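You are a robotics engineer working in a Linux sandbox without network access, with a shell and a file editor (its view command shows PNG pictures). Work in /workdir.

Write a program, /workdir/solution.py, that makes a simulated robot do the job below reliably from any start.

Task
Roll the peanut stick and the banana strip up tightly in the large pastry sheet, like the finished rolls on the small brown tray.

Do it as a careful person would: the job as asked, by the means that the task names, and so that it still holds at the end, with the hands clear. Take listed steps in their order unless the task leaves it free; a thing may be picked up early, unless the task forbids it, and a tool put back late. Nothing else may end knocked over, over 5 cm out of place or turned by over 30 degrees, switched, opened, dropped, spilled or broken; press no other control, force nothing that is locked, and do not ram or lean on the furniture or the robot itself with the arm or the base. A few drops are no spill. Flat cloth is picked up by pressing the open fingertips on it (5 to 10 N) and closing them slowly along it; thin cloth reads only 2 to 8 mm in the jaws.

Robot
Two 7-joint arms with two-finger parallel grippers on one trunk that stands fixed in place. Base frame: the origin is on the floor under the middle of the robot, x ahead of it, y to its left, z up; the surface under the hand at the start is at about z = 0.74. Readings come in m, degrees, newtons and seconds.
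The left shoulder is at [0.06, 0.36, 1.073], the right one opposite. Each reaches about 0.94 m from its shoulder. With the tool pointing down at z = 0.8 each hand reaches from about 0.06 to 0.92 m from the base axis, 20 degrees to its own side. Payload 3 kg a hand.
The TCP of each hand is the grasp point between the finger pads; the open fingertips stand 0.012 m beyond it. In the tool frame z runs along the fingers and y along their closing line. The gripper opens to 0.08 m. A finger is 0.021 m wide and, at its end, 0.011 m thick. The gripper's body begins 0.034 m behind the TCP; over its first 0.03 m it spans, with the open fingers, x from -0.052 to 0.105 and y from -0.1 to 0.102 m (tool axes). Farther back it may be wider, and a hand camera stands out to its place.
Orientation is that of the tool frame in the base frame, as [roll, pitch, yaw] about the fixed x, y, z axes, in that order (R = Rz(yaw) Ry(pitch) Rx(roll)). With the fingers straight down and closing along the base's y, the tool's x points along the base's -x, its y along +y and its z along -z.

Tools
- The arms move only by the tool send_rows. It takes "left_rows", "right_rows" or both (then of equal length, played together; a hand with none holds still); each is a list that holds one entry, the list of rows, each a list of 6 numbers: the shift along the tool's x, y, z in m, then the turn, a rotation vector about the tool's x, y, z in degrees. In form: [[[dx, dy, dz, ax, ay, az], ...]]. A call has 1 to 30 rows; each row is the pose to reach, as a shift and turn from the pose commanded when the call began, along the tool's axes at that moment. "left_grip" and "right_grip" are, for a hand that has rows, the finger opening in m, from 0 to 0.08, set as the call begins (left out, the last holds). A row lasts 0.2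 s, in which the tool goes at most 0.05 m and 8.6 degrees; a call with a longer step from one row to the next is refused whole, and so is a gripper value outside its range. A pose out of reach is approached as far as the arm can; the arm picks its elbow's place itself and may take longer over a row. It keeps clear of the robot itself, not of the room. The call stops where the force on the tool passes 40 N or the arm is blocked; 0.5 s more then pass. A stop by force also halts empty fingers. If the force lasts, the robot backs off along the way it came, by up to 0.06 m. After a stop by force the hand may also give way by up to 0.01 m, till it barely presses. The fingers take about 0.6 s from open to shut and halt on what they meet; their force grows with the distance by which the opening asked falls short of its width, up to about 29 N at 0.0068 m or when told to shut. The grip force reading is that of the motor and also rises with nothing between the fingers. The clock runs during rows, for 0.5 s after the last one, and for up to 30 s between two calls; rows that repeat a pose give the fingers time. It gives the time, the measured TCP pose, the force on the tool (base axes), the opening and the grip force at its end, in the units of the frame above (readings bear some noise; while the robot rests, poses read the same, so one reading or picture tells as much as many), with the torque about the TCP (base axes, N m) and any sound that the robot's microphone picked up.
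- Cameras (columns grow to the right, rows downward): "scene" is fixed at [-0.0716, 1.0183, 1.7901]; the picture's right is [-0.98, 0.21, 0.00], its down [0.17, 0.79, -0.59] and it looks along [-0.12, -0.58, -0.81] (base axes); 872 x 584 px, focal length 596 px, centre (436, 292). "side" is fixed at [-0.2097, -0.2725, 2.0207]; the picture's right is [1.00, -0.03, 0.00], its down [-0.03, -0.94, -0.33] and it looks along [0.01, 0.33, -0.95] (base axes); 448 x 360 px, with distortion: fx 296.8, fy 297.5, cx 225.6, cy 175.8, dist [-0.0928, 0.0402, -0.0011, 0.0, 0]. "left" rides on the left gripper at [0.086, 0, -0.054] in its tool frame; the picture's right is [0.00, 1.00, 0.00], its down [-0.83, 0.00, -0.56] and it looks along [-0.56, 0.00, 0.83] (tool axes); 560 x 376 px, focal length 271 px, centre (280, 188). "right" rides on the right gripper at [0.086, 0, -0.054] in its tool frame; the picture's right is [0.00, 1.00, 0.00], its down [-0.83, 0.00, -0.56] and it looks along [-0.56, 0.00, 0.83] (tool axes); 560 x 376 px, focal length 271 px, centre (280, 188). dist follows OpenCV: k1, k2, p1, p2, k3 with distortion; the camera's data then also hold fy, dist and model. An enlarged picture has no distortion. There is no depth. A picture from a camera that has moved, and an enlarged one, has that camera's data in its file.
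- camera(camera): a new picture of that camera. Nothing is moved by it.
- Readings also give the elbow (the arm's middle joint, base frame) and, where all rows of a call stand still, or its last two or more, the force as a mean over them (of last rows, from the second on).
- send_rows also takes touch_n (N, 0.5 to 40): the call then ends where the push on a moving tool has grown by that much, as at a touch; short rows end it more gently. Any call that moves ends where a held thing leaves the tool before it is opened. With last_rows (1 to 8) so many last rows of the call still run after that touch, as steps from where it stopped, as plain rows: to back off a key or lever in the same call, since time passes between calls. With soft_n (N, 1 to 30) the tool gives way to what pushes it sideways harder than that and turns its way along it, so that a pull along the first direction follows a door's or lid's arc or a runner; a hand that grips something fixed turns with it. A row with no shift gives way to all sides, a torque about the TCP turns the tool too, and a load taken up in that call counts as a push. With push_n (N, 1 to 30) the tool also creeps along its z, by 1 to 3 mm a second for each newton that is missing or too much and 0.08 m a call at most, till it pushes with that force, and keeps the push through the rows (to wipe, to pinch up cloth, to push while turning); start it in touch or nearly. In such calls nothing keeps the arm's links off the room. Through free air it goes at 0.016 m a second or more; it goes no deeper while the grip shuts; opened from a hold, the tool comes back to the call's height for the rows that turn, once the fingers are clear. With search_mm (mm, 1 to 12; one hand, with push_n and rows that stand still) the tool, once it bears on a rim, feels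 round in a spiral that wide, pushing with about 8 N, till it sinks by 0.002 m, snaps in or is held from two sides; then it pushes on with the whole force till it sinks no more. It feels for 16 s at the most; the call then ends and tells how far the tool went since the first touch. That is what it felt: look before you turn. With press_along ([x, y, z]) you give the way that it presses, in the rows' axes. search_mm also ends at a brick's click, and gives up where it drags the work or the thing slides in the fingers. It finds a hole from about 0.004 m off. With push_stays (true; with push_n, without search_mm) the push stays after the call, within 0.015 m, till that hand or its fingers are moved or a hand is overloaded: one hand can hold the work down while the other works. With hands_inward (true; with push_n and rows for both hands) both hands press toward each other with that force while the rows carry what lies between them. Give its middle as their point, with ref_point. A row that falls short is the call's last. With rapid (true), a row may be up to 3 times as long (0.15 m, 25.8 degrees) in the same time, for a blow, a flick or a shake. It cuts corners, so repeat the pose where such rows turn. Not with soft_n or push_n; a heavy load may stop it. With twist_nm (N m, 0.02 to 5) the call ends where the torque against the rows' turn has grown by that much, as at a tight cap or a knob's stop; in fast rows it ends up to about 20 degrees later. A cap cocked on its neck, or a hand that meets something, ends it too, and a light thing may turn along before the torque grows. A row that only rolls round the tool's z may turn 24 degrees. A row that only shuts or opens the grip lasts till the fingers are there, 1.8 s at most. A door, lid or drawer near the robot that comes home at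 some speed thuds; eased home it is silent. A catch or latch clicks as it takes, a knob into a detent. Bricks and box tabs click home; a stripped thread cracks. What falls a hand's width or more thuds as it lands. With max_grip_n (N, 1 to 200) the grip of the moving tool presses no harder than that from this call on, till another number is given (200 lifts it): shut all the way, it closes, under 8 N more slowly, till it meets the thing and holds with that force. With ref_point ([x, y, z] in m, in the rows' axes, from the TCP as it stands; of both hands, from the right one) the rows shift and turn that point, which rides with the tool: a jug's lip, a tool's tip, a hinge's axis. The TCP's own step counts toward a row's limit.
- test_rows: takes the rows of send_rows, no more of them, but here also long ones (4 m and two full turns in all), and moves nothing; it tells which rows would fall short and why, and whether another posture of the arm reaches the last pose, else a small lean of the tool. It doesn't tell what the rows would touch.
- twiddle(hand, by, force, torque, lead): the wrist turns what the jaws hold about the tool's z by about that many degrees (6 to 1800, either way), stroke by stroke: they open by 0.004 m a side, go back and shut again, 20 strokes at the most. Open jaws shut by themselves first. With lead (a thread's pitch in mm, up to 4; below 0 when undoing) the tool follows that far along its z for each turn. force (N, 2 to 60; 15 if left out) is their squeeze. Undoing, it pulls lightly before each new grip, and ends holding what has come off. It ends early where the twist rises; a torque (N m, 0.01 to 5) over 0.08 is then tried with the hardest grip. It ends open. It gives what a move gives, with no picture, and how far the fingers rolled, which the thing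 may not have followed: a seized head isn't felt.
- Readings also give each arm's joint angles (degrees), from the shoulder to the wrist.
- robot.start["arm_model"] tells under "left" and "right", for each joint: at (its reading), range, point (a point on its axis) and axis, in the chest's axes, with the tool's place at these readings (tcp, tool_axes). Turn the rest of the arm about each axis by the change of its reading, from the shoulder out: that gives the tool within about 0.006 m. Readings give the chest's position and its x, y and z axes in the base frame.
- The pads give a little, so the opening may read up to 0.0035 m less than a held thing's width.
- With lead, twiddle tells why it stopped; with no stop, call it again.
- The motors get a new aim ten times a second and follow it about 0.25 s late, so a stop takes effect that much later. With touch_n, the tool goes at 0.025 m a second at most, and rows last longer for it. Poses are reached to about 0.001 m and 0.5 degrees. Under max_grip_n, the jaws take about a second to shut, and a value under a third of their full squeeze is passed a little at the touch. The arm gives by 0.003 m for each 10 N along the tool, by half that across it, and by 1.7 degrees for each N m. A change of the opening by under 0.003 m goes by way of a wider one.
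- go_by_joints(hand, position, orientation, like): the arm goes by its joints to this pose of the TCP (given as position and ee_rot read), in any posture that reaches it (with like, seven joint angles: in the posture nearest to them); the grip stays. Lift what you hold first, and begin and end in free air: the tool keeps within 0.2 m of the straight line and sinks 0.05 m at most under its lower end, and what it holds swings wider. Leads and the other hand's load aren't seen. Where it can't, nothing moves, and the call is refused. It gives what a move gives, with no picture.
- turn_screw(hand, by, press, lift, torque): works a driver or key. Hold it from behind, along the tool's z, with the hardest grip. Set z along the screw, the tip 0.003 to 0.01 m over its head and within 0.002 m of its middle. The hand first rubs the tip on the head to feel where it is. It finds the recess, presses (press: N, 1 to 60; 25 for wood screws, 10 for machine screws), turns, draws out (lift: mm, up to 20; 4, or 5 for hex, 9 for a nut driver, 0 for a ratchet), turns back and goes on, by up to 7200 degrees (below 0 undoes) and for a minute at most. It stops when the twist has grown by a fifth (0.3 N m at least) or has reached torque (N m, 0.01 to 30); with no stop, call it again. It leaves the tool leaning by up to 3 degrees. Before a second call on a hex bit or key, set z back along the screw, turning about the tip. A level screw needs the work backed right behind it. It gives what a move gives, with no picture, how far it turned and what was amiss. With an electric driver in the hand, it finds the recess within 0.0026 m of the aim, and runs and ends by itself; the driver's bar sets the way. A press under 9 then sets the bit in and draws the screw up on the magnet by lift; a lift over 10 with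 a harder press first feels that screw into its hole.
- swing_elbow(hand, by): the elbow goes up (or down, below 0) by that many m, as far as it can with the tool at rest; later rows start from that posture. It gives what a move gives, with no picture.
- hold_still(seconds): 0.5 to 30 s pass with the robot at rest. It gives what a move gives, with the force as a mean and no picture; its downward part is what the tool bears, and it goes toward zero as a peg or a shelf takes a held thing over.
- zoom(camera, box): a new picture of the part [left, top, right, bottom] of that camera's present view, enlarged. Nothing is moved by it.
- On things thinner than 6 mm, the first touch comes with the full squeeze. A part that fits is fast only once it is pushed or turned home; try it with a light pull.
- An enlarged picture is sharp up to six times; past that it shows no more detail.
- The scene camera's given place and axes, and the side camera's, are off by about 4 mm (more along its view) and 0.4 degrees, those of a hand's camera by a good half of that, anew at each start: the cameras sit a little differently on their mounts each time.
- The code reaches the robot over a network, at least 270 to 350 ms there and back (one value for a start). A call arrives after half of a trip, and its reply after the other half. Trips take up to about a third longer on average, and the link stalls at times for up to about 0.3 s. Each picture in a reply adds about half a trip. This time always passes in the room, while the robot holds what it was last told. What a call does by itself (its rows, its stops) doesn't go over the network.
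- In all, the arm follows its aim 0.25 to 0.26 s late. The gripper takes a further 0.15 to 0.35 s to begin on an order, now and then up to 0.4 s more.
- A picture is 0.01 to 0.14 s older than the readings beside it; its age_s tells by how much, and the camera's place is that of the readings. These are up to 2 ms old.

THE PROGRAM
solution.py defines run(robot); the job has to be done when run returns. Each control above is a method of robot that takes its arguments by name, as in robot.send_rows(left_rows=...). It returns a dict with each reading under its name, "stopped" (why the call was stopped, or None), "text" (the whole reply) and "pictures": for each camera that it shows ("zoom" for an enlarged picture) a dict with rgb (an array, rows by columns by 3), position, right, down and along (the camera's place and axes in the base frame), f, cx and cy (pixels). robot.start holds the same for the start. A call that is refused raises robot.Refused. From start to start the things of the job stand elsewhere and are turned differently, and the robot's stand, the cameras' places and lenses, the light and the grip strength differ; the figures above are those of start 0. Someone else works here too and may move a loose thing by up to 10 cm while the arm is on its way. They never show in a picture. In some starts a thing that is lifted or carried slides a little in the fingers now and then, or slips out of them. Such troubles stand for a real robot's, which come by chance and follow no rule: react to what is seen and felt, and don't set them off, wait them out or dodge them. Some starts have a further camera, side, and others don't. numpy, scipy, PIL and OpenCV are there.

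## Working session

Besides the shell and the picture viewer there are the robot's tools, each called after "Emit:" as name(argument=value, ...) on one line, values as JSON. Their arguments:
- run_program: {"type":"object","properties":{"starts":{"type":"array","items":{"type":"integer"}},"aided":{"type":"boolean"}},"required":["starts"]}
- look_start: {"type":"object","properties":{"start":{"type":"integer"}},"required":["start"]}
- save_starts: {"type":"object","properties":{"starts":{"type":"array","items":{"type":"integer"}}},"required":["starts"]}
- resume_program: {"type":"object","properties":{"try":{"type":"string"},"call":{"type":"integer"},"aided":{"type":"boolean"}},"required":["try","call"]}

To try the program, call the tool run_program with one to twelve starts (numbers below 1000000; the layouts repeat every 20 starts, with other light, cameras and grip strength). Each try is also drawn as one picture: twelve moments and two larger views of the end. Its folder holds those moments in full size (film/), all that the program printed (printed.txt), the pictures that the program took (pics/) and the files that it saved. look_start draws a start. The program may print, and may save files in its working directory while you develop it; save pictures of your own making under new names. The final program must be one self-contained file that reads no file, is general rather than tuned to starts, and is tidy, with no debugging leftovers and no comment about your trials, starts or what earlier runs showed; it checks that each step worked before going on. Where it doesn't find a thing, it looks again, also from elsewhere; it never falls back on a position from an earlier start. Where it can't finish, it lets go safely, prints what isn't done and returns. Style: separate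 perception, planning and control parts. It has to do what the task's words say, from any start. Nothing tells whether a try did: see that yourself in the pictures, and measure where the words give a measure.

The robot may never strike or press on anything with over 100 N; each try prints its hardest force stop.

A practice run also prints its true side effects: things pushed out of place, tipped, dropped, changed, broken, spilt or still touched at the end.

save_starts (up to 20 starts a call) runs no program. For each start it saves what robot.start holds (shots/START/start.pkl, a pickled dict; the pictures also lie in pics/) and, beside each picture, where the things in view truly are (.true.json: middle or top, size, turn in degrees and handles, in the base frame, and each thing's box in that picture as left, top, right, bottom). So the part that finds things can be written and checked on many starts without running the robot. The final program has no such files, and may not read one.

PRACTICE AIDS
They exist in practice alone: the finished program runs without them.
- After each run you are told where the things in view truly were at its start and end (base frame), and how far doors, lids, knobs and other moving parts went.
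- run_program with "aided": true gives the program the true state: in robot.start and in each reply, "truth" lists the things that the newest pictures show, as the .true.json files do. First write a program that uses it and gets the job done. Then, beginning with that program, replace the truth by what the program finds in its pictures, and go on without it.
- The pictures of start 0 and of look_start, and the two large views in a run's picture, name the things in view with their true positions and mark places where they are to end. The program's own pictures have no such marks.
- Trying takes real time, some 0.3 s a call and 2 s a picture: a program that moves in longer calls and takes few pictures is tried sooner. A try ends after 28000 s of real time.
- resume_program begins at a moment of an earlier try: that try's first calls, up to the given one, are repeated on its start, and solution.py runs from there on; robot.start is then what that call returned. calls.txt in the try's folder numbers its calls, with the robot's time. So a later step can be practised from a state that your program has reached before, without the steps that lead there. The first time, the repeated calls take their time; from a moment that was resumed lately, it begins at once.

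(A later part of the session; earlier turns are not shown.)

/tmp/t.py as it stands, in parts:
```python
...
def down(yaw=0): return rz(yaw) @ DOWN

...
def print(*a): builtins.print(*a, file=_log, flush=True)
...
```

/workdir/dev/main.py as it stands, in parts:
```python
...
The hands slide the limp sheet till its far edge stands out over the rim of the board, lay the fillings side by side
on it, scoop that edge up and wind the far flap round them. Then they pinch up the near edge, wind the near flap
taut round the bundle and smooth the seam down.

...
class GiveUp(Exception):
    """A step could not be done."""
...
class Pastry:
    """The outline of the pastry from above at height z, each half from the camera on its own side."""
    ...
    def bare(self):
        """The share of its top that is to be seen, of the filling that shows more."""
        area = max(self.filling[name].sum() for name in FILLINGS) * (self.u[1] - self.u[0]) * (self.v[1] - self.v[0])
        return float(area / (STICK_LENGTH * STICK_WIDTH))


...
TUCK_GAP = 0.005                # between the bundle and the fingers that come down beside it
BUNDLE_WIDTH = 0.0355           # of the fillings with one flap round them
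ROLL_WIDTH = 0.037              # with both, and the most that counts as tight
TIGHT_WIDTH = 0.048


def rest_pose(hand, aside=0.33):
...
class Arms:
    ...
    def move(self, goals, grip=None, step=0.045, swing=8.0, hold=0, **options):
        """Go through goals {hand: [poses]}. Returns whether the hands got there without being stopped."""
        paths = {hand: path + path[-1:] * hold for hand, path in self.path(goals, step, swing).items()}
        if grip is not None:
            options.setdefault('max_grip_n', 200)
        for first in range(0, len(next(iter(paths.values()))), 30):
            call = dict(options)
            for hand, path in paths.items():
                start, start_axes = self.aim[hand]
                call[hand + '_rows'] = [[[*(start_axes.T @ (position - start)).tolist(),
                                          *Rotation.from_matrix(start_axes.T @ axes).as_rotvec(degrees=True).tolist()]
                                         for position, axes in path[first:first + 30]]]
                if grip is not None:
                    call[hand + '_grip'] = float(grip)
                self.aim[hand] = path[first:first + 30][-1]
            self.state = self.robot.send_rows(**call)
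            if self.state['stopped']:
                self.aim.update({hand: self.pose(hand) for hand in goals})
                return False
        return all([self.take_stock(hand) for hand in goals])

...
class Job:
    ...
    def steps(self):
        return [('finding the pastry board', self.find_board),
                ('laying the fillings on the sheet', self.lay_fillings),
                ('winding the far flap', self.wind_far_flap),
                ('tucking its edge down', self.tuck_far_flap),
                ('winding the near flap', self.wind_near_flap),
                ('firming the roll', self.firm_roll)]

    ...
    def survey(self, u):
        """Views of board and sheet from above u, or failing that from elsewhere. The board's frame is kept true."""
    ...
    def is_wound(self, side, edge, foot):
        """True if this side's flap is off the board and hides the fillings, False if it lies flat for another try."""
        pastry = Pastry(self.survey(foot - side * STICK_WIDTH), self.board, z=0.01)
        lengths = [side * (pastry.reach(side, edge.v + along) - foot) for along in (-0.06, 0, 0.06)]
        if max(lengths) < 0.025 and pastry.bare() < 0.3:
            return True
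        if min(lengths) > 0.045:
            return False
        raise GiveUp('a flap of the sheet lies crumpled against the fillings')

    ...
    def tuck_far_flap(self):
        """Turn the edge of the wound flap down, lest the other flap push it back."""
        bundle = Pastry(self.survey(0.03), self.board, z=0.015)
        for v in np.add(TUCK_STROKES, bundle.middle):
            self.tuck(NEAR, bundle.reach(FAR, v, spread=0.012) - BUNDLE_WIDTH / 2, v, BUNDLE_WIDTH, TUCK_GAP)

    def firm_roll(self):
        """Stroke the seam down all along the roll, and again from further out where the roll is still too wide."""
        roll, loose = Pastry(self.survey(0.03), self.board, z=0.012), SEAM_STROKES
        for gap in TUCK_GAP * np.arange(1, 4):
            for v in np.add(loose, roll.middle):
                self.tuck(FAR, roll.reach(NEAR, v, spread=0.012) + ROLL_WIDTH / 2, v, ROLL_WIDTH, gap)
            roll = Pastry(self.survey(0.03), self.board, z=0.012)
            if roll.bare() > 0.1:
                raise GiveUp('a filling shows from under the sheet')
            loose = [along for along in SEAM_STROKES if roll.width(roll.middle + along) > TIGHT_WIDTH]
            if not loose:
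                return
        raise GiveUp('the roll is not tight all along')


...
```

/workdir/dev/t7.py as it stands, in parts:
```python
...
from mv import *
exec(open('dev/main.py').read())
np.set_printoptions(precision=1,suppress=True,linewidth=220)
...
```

```bash
cd /workdir; for d in $(grep -l "passed its l" runs/0[4-5]*/calls.log); do echo $d; grep -B2 -A1 "passed its l" $d | sed -e 's/E\[[^]]*\] q\[[^]]*\]//g' -e "s/ send_rows//; s/'//g; s/the force on.*//" | cut -c1-220; done | head -40
```

```text
runs/040_start692/calls.log
[158.3] windN {push_n: 8, left_rows: 6} | l [-42.4  60.8   1.1] F[-0.4, 2.0, 7.2] w 0.0347 g 0.0  | r [-42.6 -75.1   1.4] F[0.6, 0.1, 0.8] w 0.0343 g 0.1  
[160.7] windN {push_n: 8, max_grip_n: 200, left_rows: 5, left_grip: 0.0} | l [-41.5  60.9   1.1] F[2.7, 0.6, 2.7] w 0.0017 g 39.7  | r [-43.1 -74.9   0.9] F[0.2, -2.9, 14.4] w 0.0016 g 40.3  
[161.7] windN {left_rows: 10} | l [-41.9  61.    1.4] F[-0.1, -0.1, 0.7] w 0.0017 g 40.0  | r [-43.2 -75.3   1.6] F[0.8, -0.6, -0.6] w 0.0016 g 40.3  stopped in row 1 (right hand): 
[162.7] windN {left_rows: 1} | l [-41.6  60.9   1.2] F[1.3, 0.1, 0.7] w 0.0017 g 39.8  | r [-43.1 -75.4   1.2] F[0.9, 0.0, 2.7] w 0.0016 g 40.3  
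runs/057_start872/calls.log
[237.6] windnearflap {left_rows: 3} | l [-42.1  64.5   4.1] F[0.8, -0.9, 0.8] w 0.035 g 0.0  | r [-85.6 -71.2   5.3] F[0.3, 0.8, 0.7] w 0.0351 g 0.1  
[239.7] windnearflap {push_n: 8, left_rows: 6} | l [-42.   63.6   0.9] F[-0.7, 1.5, 7.9] w 0.035 g 0.2  | r [-85.6 -71.7  -0.1] F[0.2, -1.9, 6.5] w 0.0351 g 0.1  
[241.1] windnearflap {push_n: 8, max_grip_n: 200, left_rows: 5, left_grip: 0.0} | l [-40.8  63.3   1.1] F[0.5, -0.8, 0.4] w 0.0017 g 30.1  | r [-86.8 -71.7  -0.1] F[0.4, 0.2, 0.4] w 0.0269 g 0.3  stopped in row 1 (right 
[242.6] windnearflap {max_grip_n: 200, left_rows: 3, left_grip: 0.0} | l [-41.6  64.8   6.2] F[0.5, -0.9, -0.3] w 0.0018 g 30.0  | r [-83.  -72.7   5.6] F[-0.2, -0.3, 0.6] w 0.0003 g 23.3  
runs/057_start875/calls.log
[220.9] windnearflap {left_rows: 3} | l [-78.1  71.8   4.2] F[-0.2, -0.2, -0.2] w 0.0353 g 0.0  | r [-40.5 -64.5   4.7] F[0.0, -0.7, -0.5] w 0.0355 g 0.1  
[223.1] windnearflap {push_n: 8, left_rows: 6} | l [-78.3  72.1   0. ] F[0.6, 2.0, 8.4] w 0.0352 g 0.1  | r [-40.5 -64.6   0.7] F[-0.7, -2.1, 8.6] w 0.0349 g 0.1  
[224.5] windnearflap {push_n: 8, max_grip_n: 200, left_rows: 5, left_grip: 0.0} | l [-78.4  70.6  -0.2] F[0.5, 0.4, 1.3] w 0.0 g 0.0  | r [-38.3 -64.2   1.2] F[0.1, -0.2, 1.2] w 0.0017 g 29.5  stopped in row 1 (left hand
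[226.0] windnearflap {max_grip_n: 200, left_rows: 3, left_grip: 0.0} | l [-78.5  71.6   6.3] F[-0.2, 0.5, -0.2] w 0.0 g 0.1  | r [-41.  -65.    5.4] F[-0.2, 0.3, -0.1] w 0.0017 g 30.1  
```

```bash
cd /workdir; python3 - <<'EOF'
s=open('dev/main.py').read()
def rep(a,b):
    global s
    assert s.count(a)==1,(s.count(a),a); s=s.replace(a,b)
rep('''TIGHT_WIDTH = 0.048
''','''TIGHT_WIDTH = 0.048
BUNDLE_BARE, ROLL_BARE = 0.3, 0.1                       # the share of a filling that may show from each
''')
rep('pastry.bare() < 0.3','pastry.bare() < BUNDLE_BARE')
rep('roll.bare() > 0.1','roll.bare() > ROLL_BARE')
rep('''v, BUNDLE_WIDTH, TUCK_GAP)
''','''v, BUNDLE_WIDTH, TUCK_GAP)
        if Pastry(self.survey(0.03), self.board, z=0.01).bare() > BUNDLE_BARE:
            raise GiveUp('the far flap of the sheet has come off the fillings')
''')
rep('''on it, scoop that edge up and wind the far flap round them. Then they pinch up the near edge, wind the near flap
taut round the bundle and smooth the seam down.''','''on it, scoop that edge up, wind the far flap round them and tuck it down. Then they pinch up the near edge, wind the
near flap taut round the bundle and smooth the seam down.''')
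rep("('tucking its edge down', self.tuck_far_flap)","('tucking the far flap down', self.tuck_far_flap)")
open('dev/main.py','w').write(s)
EOF
awk 'length>120' dev/main.py; python3 -m pyflakes dev/main.py 2>&1 | head; cp dev/main.py solution.py; python3 -c "import solution"; sed -n '/^# -* planning/,/^def rest_pose/p' solution.py; sed -n '/# Tucking/,$p' solution.py; python3 - <<'EOF'
import ast,re
s=open('/workdir/solution.py').read(); t=ast.parse(s)
names=[n.name for n in ast.walk(t) if isinstance(n,(ast.FunctionDef,ast.ClassDef))]+re.findall(r'\b[A-Z][A-Z_]{2,}\b',s)
print('used once:',sorted({n for n in names if len(re.findall(r'\b'+n+r'\b',s))<2}))
EOF
```

```text
python3.13: No module named pyflakes
# ---------------------------------------------------------------------------------------------------- planning

HAND_SPAN = 0.068               # from the middle of the sheet to each hand that takes its edge
SLIDE_SPAN = 0.06               # to each hand that slides it
SURVEY_SPAN = 0.105             # and to each hand that looks at it

# Whence to look for a filling: the hand, its x, and its y from the board's middle.
SEARCH_VIEWPOINTS = (('left', 0.48, 0.42), ('right', 0.48, -0.2), ('left', 0.36, 0.45), ('left', 0.63, 0.6),
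                     ('left', 0.63, 0.25))

PRESS_INSET = 0.02              # from the edge to the fingertips that slide the sheet
SLIDE_OPENING = 0.012
STROKE = 0.046                  # the longest slide that is made without looking
OVERHANG = 0.010                # of the edge that is to be taken, and the least and most that will do
OVERHANG_RANGE = (0.0065, 0.0135)

STICK_OPENING = 0.027           # of the jaws round a filling, and round the pair of them
PAIR_OPENING = 0.068
INNER_FLAP = 0.065              # from the far edge to the fillings
LAY_GAP = 0.017                 # from the middle of the pair to each filling, as they are laid down

PINCH_OPENING = 0.035
PINCH_INSET = 0.025             # from the edge to the inner pad of the jaws that pinch it

TUCK_STROKES = (0.042, -0.042, 0.0)                     # along the bundle, from its middle
SEAM_STROKES = (0.0, -0.036, 0.036, -0.072, 0.072)
TUCK_GAP = 0.005                # between the bundle and the fingers that come down beside it
BUNDLE_WIDTH = 0.0355           # of the fillings with one flap round them
ROLL_WIDTH = 0.037              # with both, and the most that counts as tight
TIGHT_WIDTH = 0.048
BUNDLE_BARE, ROLL_BARE = 0.3, 0.1                       # the share of a filling that may show from each


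def rest_pose(hand, aside=0.33):
    # Tucking

    def tuck(self, side, u, v, width, gap):
        """Stroke an edge down this side of the bundle at (u, v). One finger lays it on, for a squeeze rumples it."""
        hand = self.straddle(u, v, width + 2 * gap)
        if hand is not None:
            self.arms.move({hand: [self.board.tip(hand, u - side * gap, v, 0.004)]}, step=0.0015)
            self.step_off(hand)

    def tuck_far_flap(self):
        """Turn the edge of the wound flap down, lest the other flap push it back."""
        bundle = Pastry(self.survey(0.03), self.board, z=0.015)
        for v in np.add(TUCK_STROKES, bundle.middle):
            self.tuck(NEAR, bundle.reach(FAR, v, spread=0.012) - BUNDLE_WIDTH / 2, v, BUNDLE_WIDTH, TUCK_GAP)
        if Pastry(self.survey(0.03), self.board, z=0.01).bare() > BUNDLE_BARE:
            raise GiveUp('the far flap of the sheet has come off the fillings')

    def firm_roll(self):
        """Stroke the seam down all along the roll, and again from further out where the roll is still too wide."""
        roll, loose = Pastry(self.survey(0.03), self.board, z=0.012), SEAM_STROKES
        for gap in TUCK_GAP * np.arange(1, 4):
            for v in np.add(loose, roll.middle):
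                self.tuck(FAR, roll.reach(NEAR, v, spread=0.012) + ROLL_WIDTH / 2, v, ROLL_WIDTH, gap)
            roll = Pastry(self.survey(0.03), self.board, z=0.012)
            if roll.bare() > ROLL_BARE:
                raise GiveUp('a filling shows from under the sheet')
            loose = [along for along in SEAM_STROKES if roll.width(roll.middle + along) > TIGHT_WIDTH]
            if not loose:
                return
        raise GiveUp('the roll is not tight all along')


def run(robot):
    job = Job(robot)
    to_do = job.steps()
    try:
        while to_do:
            to_do[0][1]()
            to_do.pop(0)
    except (GiveUp, robot.Refused) as reason:
        print(f'Stopped: {reason}. Not done: {", ".join(name for name, _ in to_do)}.')
    finally:
        job.withdraw()
used once: ['BORDER_CONSTANT', 'INTER_LINEAR', 'TCP', 'run']
```

Emit:
run_program(starts=[1210,1231,1252,1273,1294,1315,1336,1357,1378,1399], aided=false)

```text
start 1210: the program ran to its end; ended at 321 s after 174 calls; force stops 0; side effects: none; picture: runs/060_start1210/film.png
truly, at the start (base frame, m): large pastry sheet middle [0.479, -0.05, 0.755]; peanut stick middle [0.4, 0.232, 0.748], turned -69.0 degrees; banana strip middle [0.694, 0.234, 0.748], turned 42.0 degrees; finished pastry roll middle [0.766, -0.048, 0.754], turned -89.0 degrees; blue pastry board middle [0.526, -0.041, 0.748], turned -86.0 degrees; small brown tray middle [0.797, -0.049, 0.751], turned -92.0 degrees; finished pastry roll middle [0.824, -0.051, 0.754], turned -96.0 degrees; filling dish middle [0.535, 0.21, 0.745], turned -90.0 degrees
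truly, at the end (base frame, m): large pastry sheet middle [0.56, -0.05, 0.767]; peanut stick middle [0.551, -0.053, 0.765], turned -86.0 degrees; banana strip middle [0.567, -0.051, 0.765], turned 94.0 degrees; filling dish middle [0.535, 0.21, 0.745], turned -90.0 degrees; blue pastry board middle [0.526, -0.041, 0.748], turned -86.0 degrees

start 1231: the program ran to its end; ended at 329 s after 179 calls; force stops 0; side effects: none; picture: runs/060_start1231/film.png
truly, at the start (base frame, m): large pastry sheet middle [0.329, 0.0, 0.756]; peanut stick middle [0.268, 0.223, 0.748], turned -97.0 degrees; banana strip middle [0.525, 0.34, 0.748], turned -92.0 degrees; finished pastry roll middle [0.6, 0.015, 0.754], turned -99.0 degrees; finished pastry roll middle [0.657, 0.003, 0.754], turned -106.0 degrees; small brown tray middle [0.63, 0.009, 0.751], turned -102.0 degrees; blue pastry board middle [0.363, 0.007, 0.748], turned -90.0 degrees; filling dish middle [0.385, 0.26, 0.745], turned -90.0 degrees
truly, at the end (base frame, m): large pastry sheet middle [0.391, 0.005, 0.768]; peanut stick middle [0.383, 0.006, 0.765], turned -90.0 degrees; banana strip middle [0.399, 0.002, 0.765], turned -90.0 degrees; filling dish middle [0.385, 0.26, 0.745], turned -90.0 degrees; finished pastry roll middle [0.6, 0.015, 0.754], turned -99.0 degrees; small brown tray middle [0.63, 0.009, 0.751], turned -102.0 degrees

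start 1252: the program ran to its end; ended at 322 s after 175 calls; force stops 0; side effects: none; picture: runs/060_start1252/film.png
truly, at the start (base frame, m): large pastry sheet middle [0.329, 0.0, 0.756]; peanut stick middle [0.328, 0.275, 0.752], turned -88.0 degrees; banana strip middle [0.413, 0.26, 0.752], turned -90.0 degrees; blue pastry board middle [0.345, 0.007, 0.748], turned -92.0 degrees; filling dish middle [0.385, 0.26, 0.745], turned -90.0 degrees; finished pastry roll middle [0.598, 0.059, 0.754], turned -86.0 degrees; small brown tray middle [0.628, 0.06, 0.751], turned -89.0 degrees; finished pastry roll middle [0.656, 0.06, 0.754], turned -93.0 degrees
truly, at the end (base frame, m): large pastry sheet middle [0.367, 0.002, 0.768]; peanut stick middle [0.358, 0.0, 0.765], turned -92.0 degrees; banana strip middle [0.374, 0.003, 0.765], turned -92.0 degrees; filling dish middle [0.386, 0.261, 0.745], turned -89.0 degrees; finished pastry roll middle [0.598, 0.059, 0.754], turned -86.0 degrees; small brown tray middle [0.628, 0.06, 0.751], turned -89.0 degrees; finished pastry roll middle [0.656, 0.06, 0.754], turned -93.0 degrees

start 1273: the program ran to its end; ended at 313 s after 173 calls; force stops 0; side effects: none; picture: runs/060_start1273/film.png
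truly, at the start (base frame, m): large pastry sheet middle [0.379, 0.05, 0.756]; peanut stick middle [0.552, 0.378, 0.748], turned 101.0 degrees; banana strip middle [0.465, 0.29, 0.752], turned -105.0 degrees; finished pastry roll middle [0.658, 0.096, 0.754], turned -115.0 degrees; finished pastry roll middle [0.709, 0.068, 0.754], turned -122.0 degrees; small brown tray middle [0.685, 0.081, 0.751], turned -118.0 degrees; filling dish middle [0.435, 0.31, 0.745], turned -90.0 degrees; blue pastry board middle [0.39, 0.053, 0.748], turned -84.0 degrees
truly, at the end (base frame, m): large pastry sheet middle [0.423, 0.046, 0.768]; peanut stick middle [0.414, 0.045, 0.765], turned 97.0 degrees; banana strip middle [0.43, 0.049, 0.765], turned -83.0 degrees; filling dish middle [0.435, 0.31, 0.745], turned -90.0 degrees; finished pastry roll middle [0.658, 0.096, 0.754], turned -115.0 degrees; blue pastry board middle [0.39, 0.053, 0.748], turned -84.0 degrees; small brown tray middle [0.685, 0.081, 0.751], turned -118.0 degrees; finished pastry roll middle [0.709, 0.068, 0.754], turned -122.0 degrees

start 1294: the program ran to its end; ended at 310 s after 174 calls; force stops 0; side effects: none; picture: runs/060_start1294/film.png
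truly, at the start (base frame, m): large pastry sheet middle [0.479, -0.05, 0.756]; peanut stick middle [0.505, 0.243, 0.752], turned -73.0 degrees; banana strip middle [0.558, 0.259, 0.752], turned -73.0 degrees; filling dish middle [0.532, 0.251, 0.745], turned -73.0 degrees; blue pastry board middle [0.5, -0.045, 0.748], turned -93.0 degrees; finished pastry roll middle [0.769, 0.032, 0.754], turned -80.0 degrees; small brown tray middle [0.8, 0.036, 0.751], turned -83.0 degrees; finished pastry roll middle [0.827, 0.04, 0.754], turned -87.0 degrees
truly, at the end (base frame, m): large pastry sheet middle [0.532, -0.049, 0.767]; peanut stick middle [0.523, -0.047, 0.765], turned -93.0 degrees; banana strip middle [0.539, -0.05, 0.765], turned -93.0 degrees; filling dish middle [0.532, 0.251, 0.745], turned -73.0 degrees; blue pastry board middle [0.5, -0.045, 0.748], turned -93.0 degrees

start 1315: the program ran to its end; ended at 293 s after 167 calls; force stops 0; side effects: none; picture: runs/060_start1315/film.png
truly, at the start (base frame, m): large pastry sheet middle [0.479, -0.05, 0.756]; peanut stick middle [0.417, 0.29, 0.748], turned 62.0 degrees; banana strip middle [0.563, 0.21, 0.752], turned -90.0 degrees; finished pastry roll middle [0.767, 0.005, 0.754], turned -75.0 degrees; blue pastry board middle [0.483, -0.054, 0.748], turned -88.0 degrees; filling dish middle [0.535, 0.21, 0.745], turned -90.0 degrees; small brown tray middle [0.797, 0.012, 0.751], turned -78.0 degrees; finished pastry roll middle [0.824, 0.017, 0.754], turned -82.0 degrees
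truly, at the end (base frame, m): large pastry sheet middle [0.52, -0.05, 0.766]; peanut stick middle [0.509, -0.053, 0.765], turned 92.0 degrees; banana strip middle [0.525, -0.05, 0.765], turned -88.0 degrees; filling dish middle [0.535, 0.21, 0.745], turned -90.0 degrees; blue pastry board middle [0.483, -0.054, 0.748], turned -88.0 degrees

start 1336: the program ran to its end; ended at 310 s after 174 calls; force stops 0; side effects: none; picture: runs/060_start1336/film.png
truly, at the start (base frame, m): large pastry sheet middle [0.479, -0.1, 0.756]; peanut stick middle [0.558, 0.154, 0.752], turned 61.0 degrees; banana strip middle [0.671, 0.187, 0.748], turned 102.0 degrees; filling dish middle [0.535, 0.16, 0.745], turned -90.0 degrees; blue pastry board middle [0.496, -0.098, 0.748], turned -98.0 degrees; finished pastry roll middle [0.756, -0.02, 0.754], turned -95.0 degrees; small brown tray middle [0.786, -0.024, 0.751], turned -98.0 degrees; finished pastry roll middle [0.813, -0.028, 0.754], turned -102.0 degrees
truly, at the end (base frame, m): large pastry sheet middle [0.524, -0.098, 0.768]; peanut stick middle [0.515, -0.1, 0.765], turned 81.0 degrees; banana strip middle [0.531, -0.101, 0.765], turned 81.0 degrees; filling dish middle [0.535, 0.16, 0.745], turned -90.0 degrees; blue pastry board middle [0.496, -0.098, 0.748], turned -98.0 degrees

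start 1357: the program ran to its end; ended at 296 s after 174 calls; force stops 0; side effects: none; picture: runs/060_start1357/film.png
truly, at the start (base frame, m): large pastry sheet middle [0.429, -0.1, 0.756]; peanut stick middle [0.45, 0.174, 0.752], turned -104.0 degrees; banana strip middle [0.528, 0.141, 0.752], turned -104.0 degrees; filling dish middle [0.477, 0.167, 0.745], turned -104.0 degrees; blue pastry board middle [0.447, -0.105, 0.748], turned -89.0 degrees; finished pastry roll middle [0.705, 0.003, 0.754], turned -85.0 degrees; small brown tray middle [0.735, 0.004, 0.751], turned -88.0 degrees; finished pastry roll middle [0.763, 0.005, 0.754], turned -92.0 degrees
truly, at the end (base frame, m): large pastry sheet middle [0.473, -0.101, 0.768]; peanut stick middle [0.463, -0.102, 0.765], turned -89.0 degrees; banana strip middle [0.479, -0.101, 0.765], turned -89.0 degrees; filling dish middle [0.477, 0.167, 0.745], turned -104.0 degrees; blue pastry board middle [0.447, -0.105, 0.748], turned -89.0 degrees

start 1378: the program ran to its end; ended at 304 s after 174 calls; force stops 0; side effects: none; picture: runs/060_start1378/film.png
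truly, at the start (base frame, m): large pastry sheet middle [0.479, -0.1, 0.756]; peanut stick middle [0.517, 0.149, 0.752], turned 88.0 degrees; banana strip middle [0.563, 0.16, 0.752], turned -90.0 degrees; blue pastry board middle [0.511, -0.104, 0.748], turned -80.0 degrees; filling dish middle [0.535, 0.16, 0.745], turned -90.0 degrees; finished pastry roll middle [0.764, -0.055, 0.754], turned -90.0 degrees; small brown tray middle [0.794, -0.056, 0.751], turned -93.0 degrees; finished pastry roll middle [0.822, -0.057, 0.754], turned -97.0 degrees
truly, at the end (base frame, m): large pastry sheet middle [0.54, -0.095, 0.768]; peanut stick middle [0.531, -0.096, 0.765], turned 98.0 degrees; banana strip middle [0.547, -0.092, 0.765], turned -82.0 degrees; filling dish middle [0.535, 0.16, 0.745], turned -90.0 degrees; blue pastry board middle [0.511, -0.104, 0.748], turned -80.0 degrees

start 1399: the program ran to its end; ended at 297 s after 167 calls; force stops 0; side effects: none; picture: runs/060_start1399/film.png
truly, at the start (base frame, m): large pastry sheet middle [0.479, -0.05, 0.756]; peanut stick middle [0.407, 0.268, 0.748], turned -74.0 degrees; banana strip middle [0.563, 0.21, 0.752], turned -90.0 degrees; filling dish middle [0.535, 0.21, 0.745], turned -90.0 degrees; blue pastry board middle [0.473, -0.04, 0.748], turned -90.0 degrees; finished pastry roll middle [0.761, -0.04, 0.754], turned -59.0 degrees; small brown tray middle [0.788, -0.026, 0.751], turned -62.0 degrees; finished pastry roll middle [0.812, -0.014, 0.754], turned -66.0 degrees
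truly, at the end (base frame, m): large pastry sheet middle [0.499, -0.05, 0.768]; peanut stick middle [0.49, -0.051, 0.765], turned -89.0 degrees; banana strip middle [0.506, -0.048, 0.765], turned -89.0 degrees; filling dish middle [0.535, 0.21, 0.745], turned -90.0 degrees; blue pastry board middle [0.473, -0.04, 0.748], turned -90.0 degrees
```

```bash
cd /workdir; python3 dev/endtop.py 'runs/060_*' 4 400
```

```text
1210 widths [41 40 40 40 40 41 41 41 41 41 40] bare 0.002 length 178 
1231 widths [42 42 42 42 41 40 41 41 42 42 41] bare 0.000 length 180 
1252 widths [38 39 38 39 41 41 42 40 38 39 38] bare 0.001 length 179 
1273 widths [40 41 41 41 42 41 39 39 40 40 40] bare 0.000 length 180 
1294 widths [43 41 40 40 42 42 43 42 41 42 40] bare 0.003 length 179 
1315 widths [41 40 41 42 42 41 42 43 43 43 44] bare 0.001 length 181 
1336 widths [42 42 41 41 41 40 40 39 40 40 39] bare 0.000 length 180 
1357 widths [38 38 39 40 41 40 41 41 41 41 41] bare 0.023 length 183 
1378 widths [38 39 39 40 40 39 40 41 39 38 38] bare 0.004 length 179 
1399 widths [41 41 41 40 40 40 40 40 41 41 40] bare 0.000 length 179 
```

View /workdir/dev/m.png

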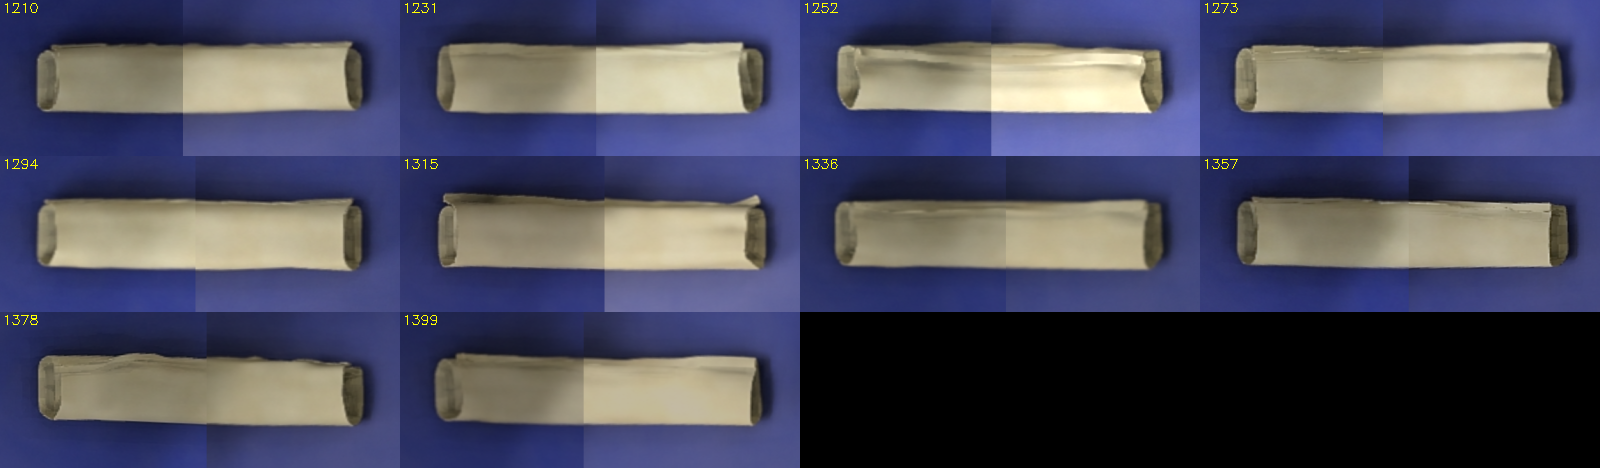

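```bash
cd /workdir && cmp solution.py dev/main.py && echo same && wc -l solution.py && ls runs | tail -5
```

```text
same
957 solution.py
060_start1315
060_start1336
060_start1357
060_start1378
060_start1399
```

Emit:
run_program(starts=[1400,1421,1442,1463,1484,1505,1526,1547,1568,1589])

```text
start 1400: the program ran to its end; ended at 309 s after 174 calls; force stops 0; side effects: none; picture: runs/061_start1400/film.png
truly, at the start (base frame, m): large pastry sheet middle [0.429, 0.0, 0.756]; peanut stick middle [0.43, 0.288, 0.752], turned -89.0 degrees; banana strip middle [0.353, 0.304, 0.748], turned -64.0 degrees; finished pastry roll middle [0.704, 0.088, 0.754], turned -73.0 degrees; small brown tray middle [0.734, 0.096, 0.751], turned -76.0 degrees; finished pastry roll middle [0.76, 0.102, 0.754], turned -80.0 degrees; blue pastry board middle [0.444, 0.011, 0.748], turned -93.0 degrees; filling dish middle [0.458, 0.289, 0.745], turned -89.0 degrees
truly, at the end (base frame, m): large pastry sheet middle [0.472, 0.003, 0.768]; peanut stick middle [0.463, 0.001, 0.765], turned -93.0 degrees; banana strip middle [0.48, 0.005, 0.765], turned -93.0 degrees; filling dish middle [0.458, 0.289, 0.745], turned -89.0 degrees; finished pastry roll middle [0.704, 0.088, 0.754], turned -73.0 degrees; blue pastry board middle [0.444, 0.011, 0.748], turned -93.0 degrees; small brown tray middle [0.734, 0.096, 0.751], turned -76.0 degrees; finished pastry roll middle [0.76, 0.102, 0.754], turned -80.0 degrees

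start 1421: the program ran to its end; ended at 309 s after 173 calls; force stops 0; side effects: none; picture: runs/061_start1421/film.png
truly, at the start (base frame, m): large pastry sheet middle [0.429, -0.15, 0.756]; peanut stick middle [0.457, 0.11, 0.752], turned -90.0 degrees; banana strip middle [0.57, 0.19, 0.748], turned -95.0 degrees; blue pastry board middle [0.47, -0.147, 0.748], turned -96.0 degrees; finished pastry roll middle [0.716, -0.062, 0.754], turned -91.0 degrees; small brown tray middle [0.746, -0.064, 0.751], turned -94.0 degrees; finished pastry roll middle [0.774, -0.066, 0.754], turned -98.0 degrees; filling dish middle [0.485, 0.11, 0.745], turned -90.0 degrees
truly, at the end (base frame, m): large pastry sheet middle [0.505, -0.153, 0.767]; peanut stick middle [0.497, -0.15, 0.765], turned -95.0 degrees; banana strip middle [0.513, -0.153, 0.765], turned -95.0 degrees; blue pastry board middle [0.471, -0.147, 0.748], turned -96.0 degrees; filling dish middle [0.485, 0.11, 0.745], turned -90.0 degrees; finished pastry roll middle [0.716, -0.062, 0.754], turned -91.0 degrees

start 1442: the program ran to its end; ended at 319 s after 174 calls; force stops 0; side effects: none; picture: runs/061_start1442/film.png
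truly, at the start (base frame, m): large pastry sheet middle [0.429, -0.1, 0.756]; peanut stick middle [0.345, 0.157, 0.748], turned -78.0 degrees; banana strip middle [0.49, 0.205, 0.752], turned 173.0 degrees; blue pastry board middle [0.467, -0.097, 0.748], turned -83.0 degrees; filling dish middle [0.485, 0.16, 0.745], turned -90.0 degrees; finished pastry roll middle [0.716, -0.013, 0.754], turned -100.0 degrees; small brown tray middle [0.746, -0.02, 0.751], turned -103.0 degrees; finished pastry roll middle [0.773, -0.026, 0.754], turned -107.0 degrees
truly, at the end (base frame, m): large pastry sheet middle [0.501, -0.099, 0.767]; peanut stick middle [0.493, -0.103, 0.765], turned -82.0 degrees; banana strip middle [0.509, -0.099, 0.765], turned 98.0 degrees; filling dish middle [0.485, 0.16, 0.745], turned -90.0 degrees; blue pastry board middle [0.468, -0.097, 0.748], turned -83.0 degrees

start 1463: the program ran to its end; ended at 290 s after 167 calls; force stops 0; side effects: none; picture: runs/061_start1463/film.png
truly, at the start (base frame, m): large pastry sheet middle [0.479, -0.05, 0.756]; peanut stick middle [0.496, 0.232, 0.752], turned -83.0 degrees; banana strip middle [0.423, 0.189, 0.748], turned 125.0 degrees; blue pastry board middle [0.475, -0.047, 0.748], turned -89.0 degrees; filling dish middle [0.523, 0.236, 0.745], turned -83.0 degrees; finished pastry roll middle [0.755, 0.013, 0.754], turned -77.0 degrees; small brown tray middle [0.785, 0.018, 0.751], turned -80.0 degrees; finished pastry roll middle [0.813, 0.023, 0.754], turned -84.0 degrees
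truly, at the end (base frame, m): large pastry sheet middle [0.502, -0.046, 0.767]; peanut stick middle [0.493, -0.047, 0.765], turned -89.0 degrees; banana strip middle [0.509, -0.047, 0.765], turned 91.0 degrees; filling dish middle [0.524, 0.236, 0.745], turned -82.0 degrees; blue pastry board middle [0.475, -0.047, 0.748], turned -89.0 degrees

start 1484: the program ran to its end; ended at 317 s after 179 calls; force stops 0; side effects: none; picture: runs/061_start1484/film.png
truly, at the start (base frame, m): large pastry sheet middle [0.429, 0.0, 0.756]; peanut stick middle [0.372, 0.329, 0.748], turned 77.0 degrees; banana strip middle [0.479, 0.203, 0.752], turned -179.0 degrees; finished pastry roll middle [0.71, -0.017, 0.754], turned -61.0 degrees; filling dish middle [0.485, 0.26, 0.745], turned -90.0 degrees; small brown tray middle [0.738, -0.004, 0.751], turned -64.0 degrees; finished pastry roll middle [0.762, 0.008, 0.754], turned -68.0 degrees; blue pastry board middle [0.441, 0.01, 0.748], turned -86.0 degrees
truly, at the end (base frame, m): large pastry sheet middle [0.471, 0.0, 0.768]; peanut stick middle [0.464, -0.003, 0.765], turned 93.0 degrees; banana strip middle [0.48, -0.001, 0.765], turned -87.0 degrees; filling dish middle [0.485, 0.26, 0.745], turned -90.0 degrees; blue pastry board middle [0.441, 0.01, 0.748], turned -86.0 degrees

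start 1505: the program ran to its end; ended at 319 s after 181 calls; force stops 0; side effects: none; picture: runs/061_start1505/film.png
truly, at the start (base frame, m): large pastry sheet middle [0.429, 0.0, 0.756]; peanut stick middle [0.452, 0.282, 0.752], turned -82.0 degrees; banana strip middle [0.507, 0.29, 0.752], turned -82.0 degrees; finished pastry roll middle [0.716, -0.002, 0.754], turned -68.0 degrees; small brown tray middle [0.745, 0.008, 0.751], turned -71.0 degrees; finished pastry roll middle [0.771, 0.017, 0.754], turned -75.0 degrees; filling dish middle [0.48, 0.286, 0.745], turned -82.0 degrees; blue pastry board middle [0.461, 0.012, 0.748], turned -86.0 degrees
truly, at the end (base frame, m): large pastry sheet middle [0.492, 0.001, 0.768]; peanut stick middle [0.484, -0.002, 0.765], turned -86.0 degrees; banana strip middle [0.5, 0.002, 0.765], turned -86.0 degrees; filling dish middle [0.48, 0.286, 0.745], turned -82.0 degrees; blue pastry board middle [0.461, 0.012, 0.748], turned -86.0 degrees

start 1526: the program ran to its end; ended at 327 s after 174 calls; force stops 0; side effects: none; picture: runs/061_start1526/film.png
truly, at the start (base frame, m): large pastry sheet middle [0.479, -0.15, 0.756]; peanut stick middle [0.402, 0.085, 0.748], turned -73.0 degrees; banana strip middle [0.563, 0.11, 0.752], turned -90.0 degrees; blue pastry board middle [0.512, -0.154, 0.748], turned -98.0 degrees; filling dish middle [0.535, 0.11, 0.745], turned -90.0 degrees; finished pastry roll middle [0.751, 0.022, 0.754], turned -81.0 degrees; small brown tray middle [0.781, 0.025, 0.751], turned -84.0 degrees; finished pastry roll middle [0.808, 0.028, 0.754], turned -88.0 degrees
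truly, at the end (base frame, m): large pastry sheet middle [0.544, -0.152, 0.768]; peanut stick middle [0.534, -0.15, 0.765], turned -98.0 degrees; banana strip middle [0.55, -0.153, 0.765], turned -98.0 degrees; blue pastry board middle [0.512, -0.154, 0.748], turned -98.0 degrees; filling dish middle [0.535, 0.11, 0.745], turned -90.0 degrees

start 1547: the program ran to its end; ended at 330 s after 181 calls; force stops 0; side effects: none; picture: runs/061_start1547/film.png
truly, at the start (base frame, m): large pastry sheet middle [0.479, -0.05, 0.756]; peanut stick middle [0.622, 0.189, 0.748], turned -94.0 degrees; banana strip middle [0.483, 0.232, 0.752], turned 100.0 degrees; filling dish middle [0.51, 0.225, 0.745], turned -79.0 degrees; blue pastry board middle [0.509, -0.038, 0.748], turned -87.0 degrees; finished pastry roll middle [0.747, 0.014, 0.754], turned -80.0 degrees; small brown tray middle [0.777, 0.018, 0.751], turned -83.0 degrees; finished pastry roll middle [0.804, 0.022, 0.754], turned -87.0 degrees
truly, at the end (base frame, m): large pastry sheet middle [0.541, -0.05, 0.768]; peanut stick middle [0.531, -0.055, 0.765], turned -85.0 degrees; banana strip middle [0.547, -0.051, 0.765], turned 95.0 degrees; filling dish middle [0.51, 0.225, 0.745], turned -79.0 degrees; blue pastry board middle [0.509, -0.038, 0.748], turned -87.0 degrees

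start 1568: the program ran to its end; ended at 321 s after 174 calls; force stops 0; side effects: none; picture: runs/061_start1568/film.png
truly, at the start (base frame, m): large pastry sheet middle [0.479, -0.05, 0.756]; peanut stick middle [0.513, 0.202, 0.752], turned -89.0 degrees; banana strip middle [0.421, 0.197, 0.748], turned -103.0 degrees; filling dish middle [0.536, 0.212, 0.745], turned -89.0 degrees; blue pastry board middle [0.49, -0.032, 0.748], turned -90.0 degrees
truly, at the end (base frame, m): large pastry sheet middle [0.52, -0.047, 0.767]; peanut stick middle [0.51, -0.046, 0.765], turned -91.0 degrees; banana strip middle [0.526, -0.047, 0.765], turned -91.0 degrees; filling dish middle [0.536, 0.212, 0.745], turned -89.0 degrees; blue pastry board middle [0.49, -0.032, 0.748], turned -90.0 degrees

start 1589: the program ran to its end; ended at 312 s after 175 calls; force stops 0; side effects: none; picture: runs/061_start1589/film.png
truly, at the start (base frame, m): large pastry sheet middle [0.329, 0.0, 0.756]; peanut stick middle [0.259, 0.286, 0.748], turned 156.0 degrees; banana strip middle [0.385, 0.3, 0.752], turned 147.0 degrees; finished pastry roll middle [0.61, 0.082, 0.754], turned -80.0 degrees; small brown tray middle [0.641, 0.086, 0.751], turned -83.0 degrees; finished pastry roll middle [0.668, 0.09, 0.754], turned -87.0 degrees; blue pastry board middle [0.362, -0.003, 0.748], turned -91.0 degrees; filling dish middle [0.387, 0.291, 0.745], turned -84.0 degrees
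truly, at the end (base frame, m): large pastry sheet middle [0.388, 0.004, 0.768]; peanut stick middle [0.379, 0.006, 0.765], turned 88.0 degrees; banana strip middle [0.395, 0.001, 0.765], turned 88.0 degrees; filling dish middle [0.387, 0.291, 0.745], turned -84.0 degrees; finished pastry roll middle [0.61, 0.082, 0.754], turned -80.0 degrees; small brown tray middle [0.641, 0.086, 0.751], turned -83.0 degrees; finished pastry roll middle [0.668, 0.09, 0.754], turned -87.0 degrees
```

```bash
cd /workdir && python3 dev/endtop.py 'runs/061_*' 4 400; for d in runs/061_*; do echo "$d: $(cat $d/printed.txt | head -5)"; done
```

```text
1400 widths [41 41 41 41 41 42 41 41 42 43 43] bare 0.001 length 180 
1421 widths [42 42 41 41 41 42 42 41 41 42 40] bare 0.002 length 178 
1442 widths [41 43 43 42 42 42 41 41 42 43 44] bare 0.000 length 178 
1463 widths [41 41 41 41 41 41 42 42 42 43 43] bare 0.005 length 180 
1484 widths [42 41 41 40 40 40 40 40 41 41 41] bare 0.012 length 179 
1505 widths [41 42 41 40 41 40 40 41 42 42 41] bare 0.000 length 181 
1526 widths [40 41 41 41 41 40 40 40 40 40 41] bare 0.015 length 179 
1547 widths [40 40 41 42 43 42 41 41 42 41 40] bare 0.001 length 178 
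1568 widths [42 41 41 40 40 41 40 40 40 40 38] bare 0.001 length 178 
1589 widths [41 40 40 39 39 39 38 37 38 40 39] bare 0.001 length 179 
runs/061_start1400: 
runs/061_start1421: 
runs/061_start1442: 
runs/061_start1463: 
runs/061_start1484: 
runs/061_start1505: 
runs/061_start1526: 
runs/061_start1547: 
runs/061_start1568: 
runs/061_start1589: 
```

View /workdir/dev/m.png

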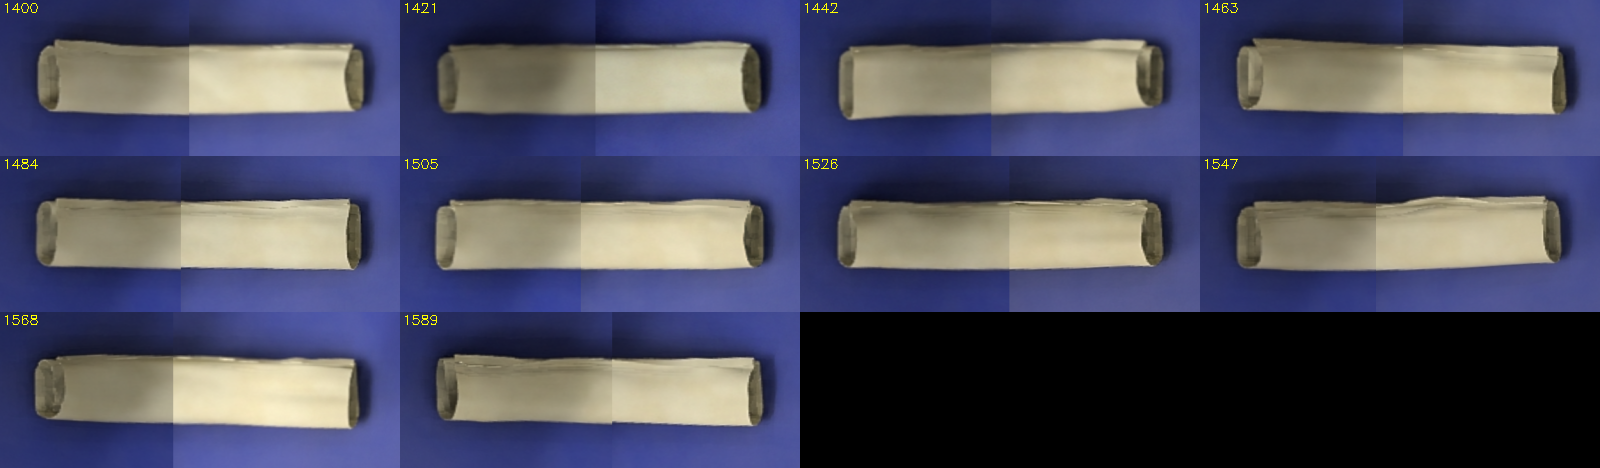

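View /workdir/runs/061_start1589/film.png

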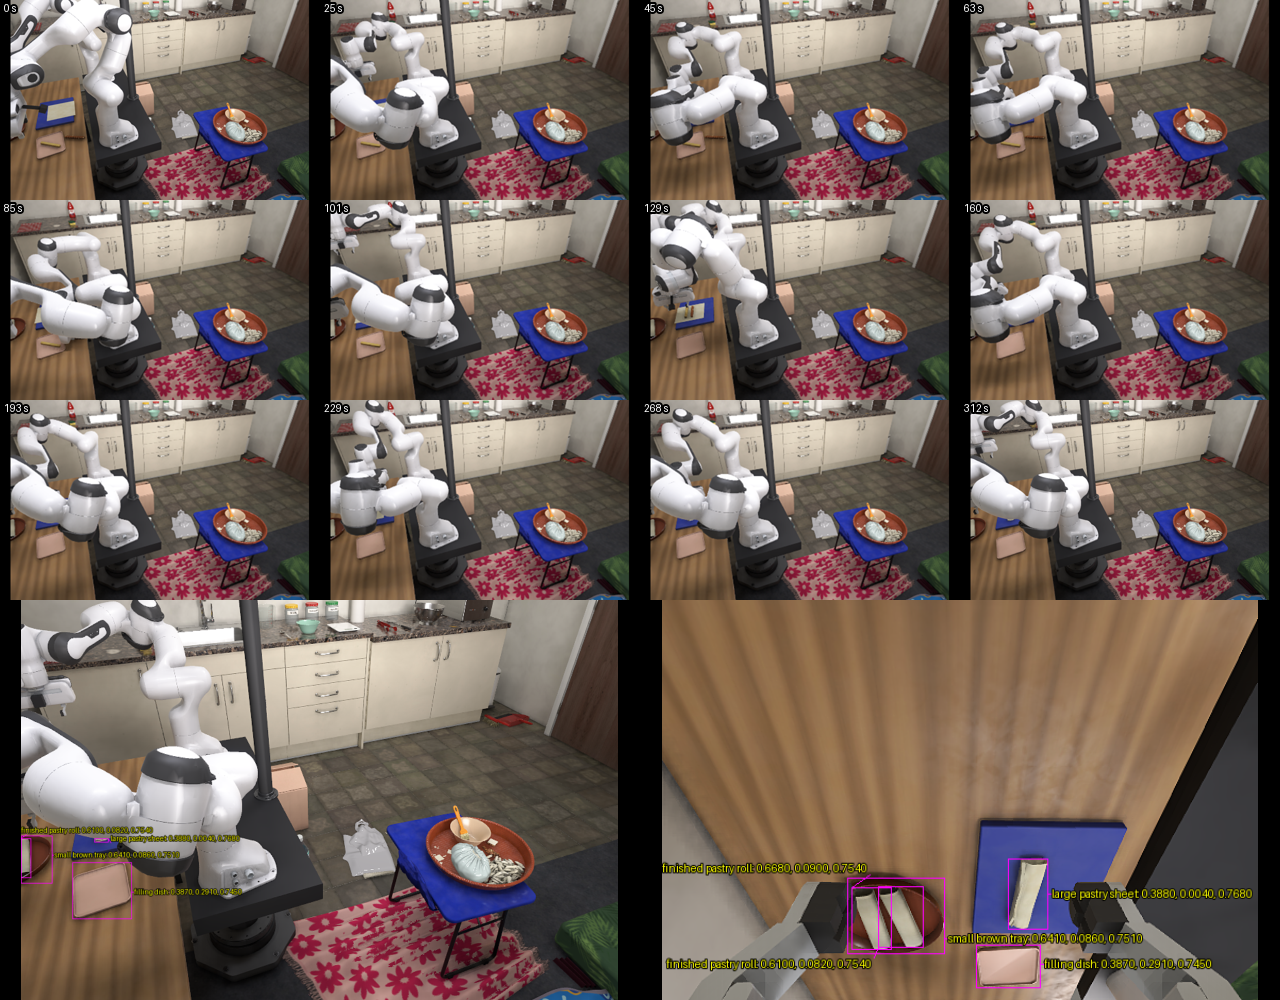

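```bash
cd /workdir && cmp solution.py dev/main.py && python3 -m py_compile solution.py && echo ok; grep -nEi "truth|open\(|imwrite|imread|pickle|np\.load|np\.save|debug|trial|TODO|earlier run|^import|^from" solution.py; grep -n "print(" solution.py
```

```text
ok
10:from dataclasses import dataclass
12:import cv2
13:import numpy as np
14:from scipy import ndimage
15:from scipy.optimize import least_squares
16:from scipy.spatial.transform import Rotation
200:        trial, seats = unpack(x)
201:        errors = [rim_errors(View(picture, seats[hand]), trial, rim) for (hand, picture), rim in zip(shots, rims)]
955:        print(f'Stopped: {reason}. Not done: {", ".join(name for name, _ in to_do)}.')
```

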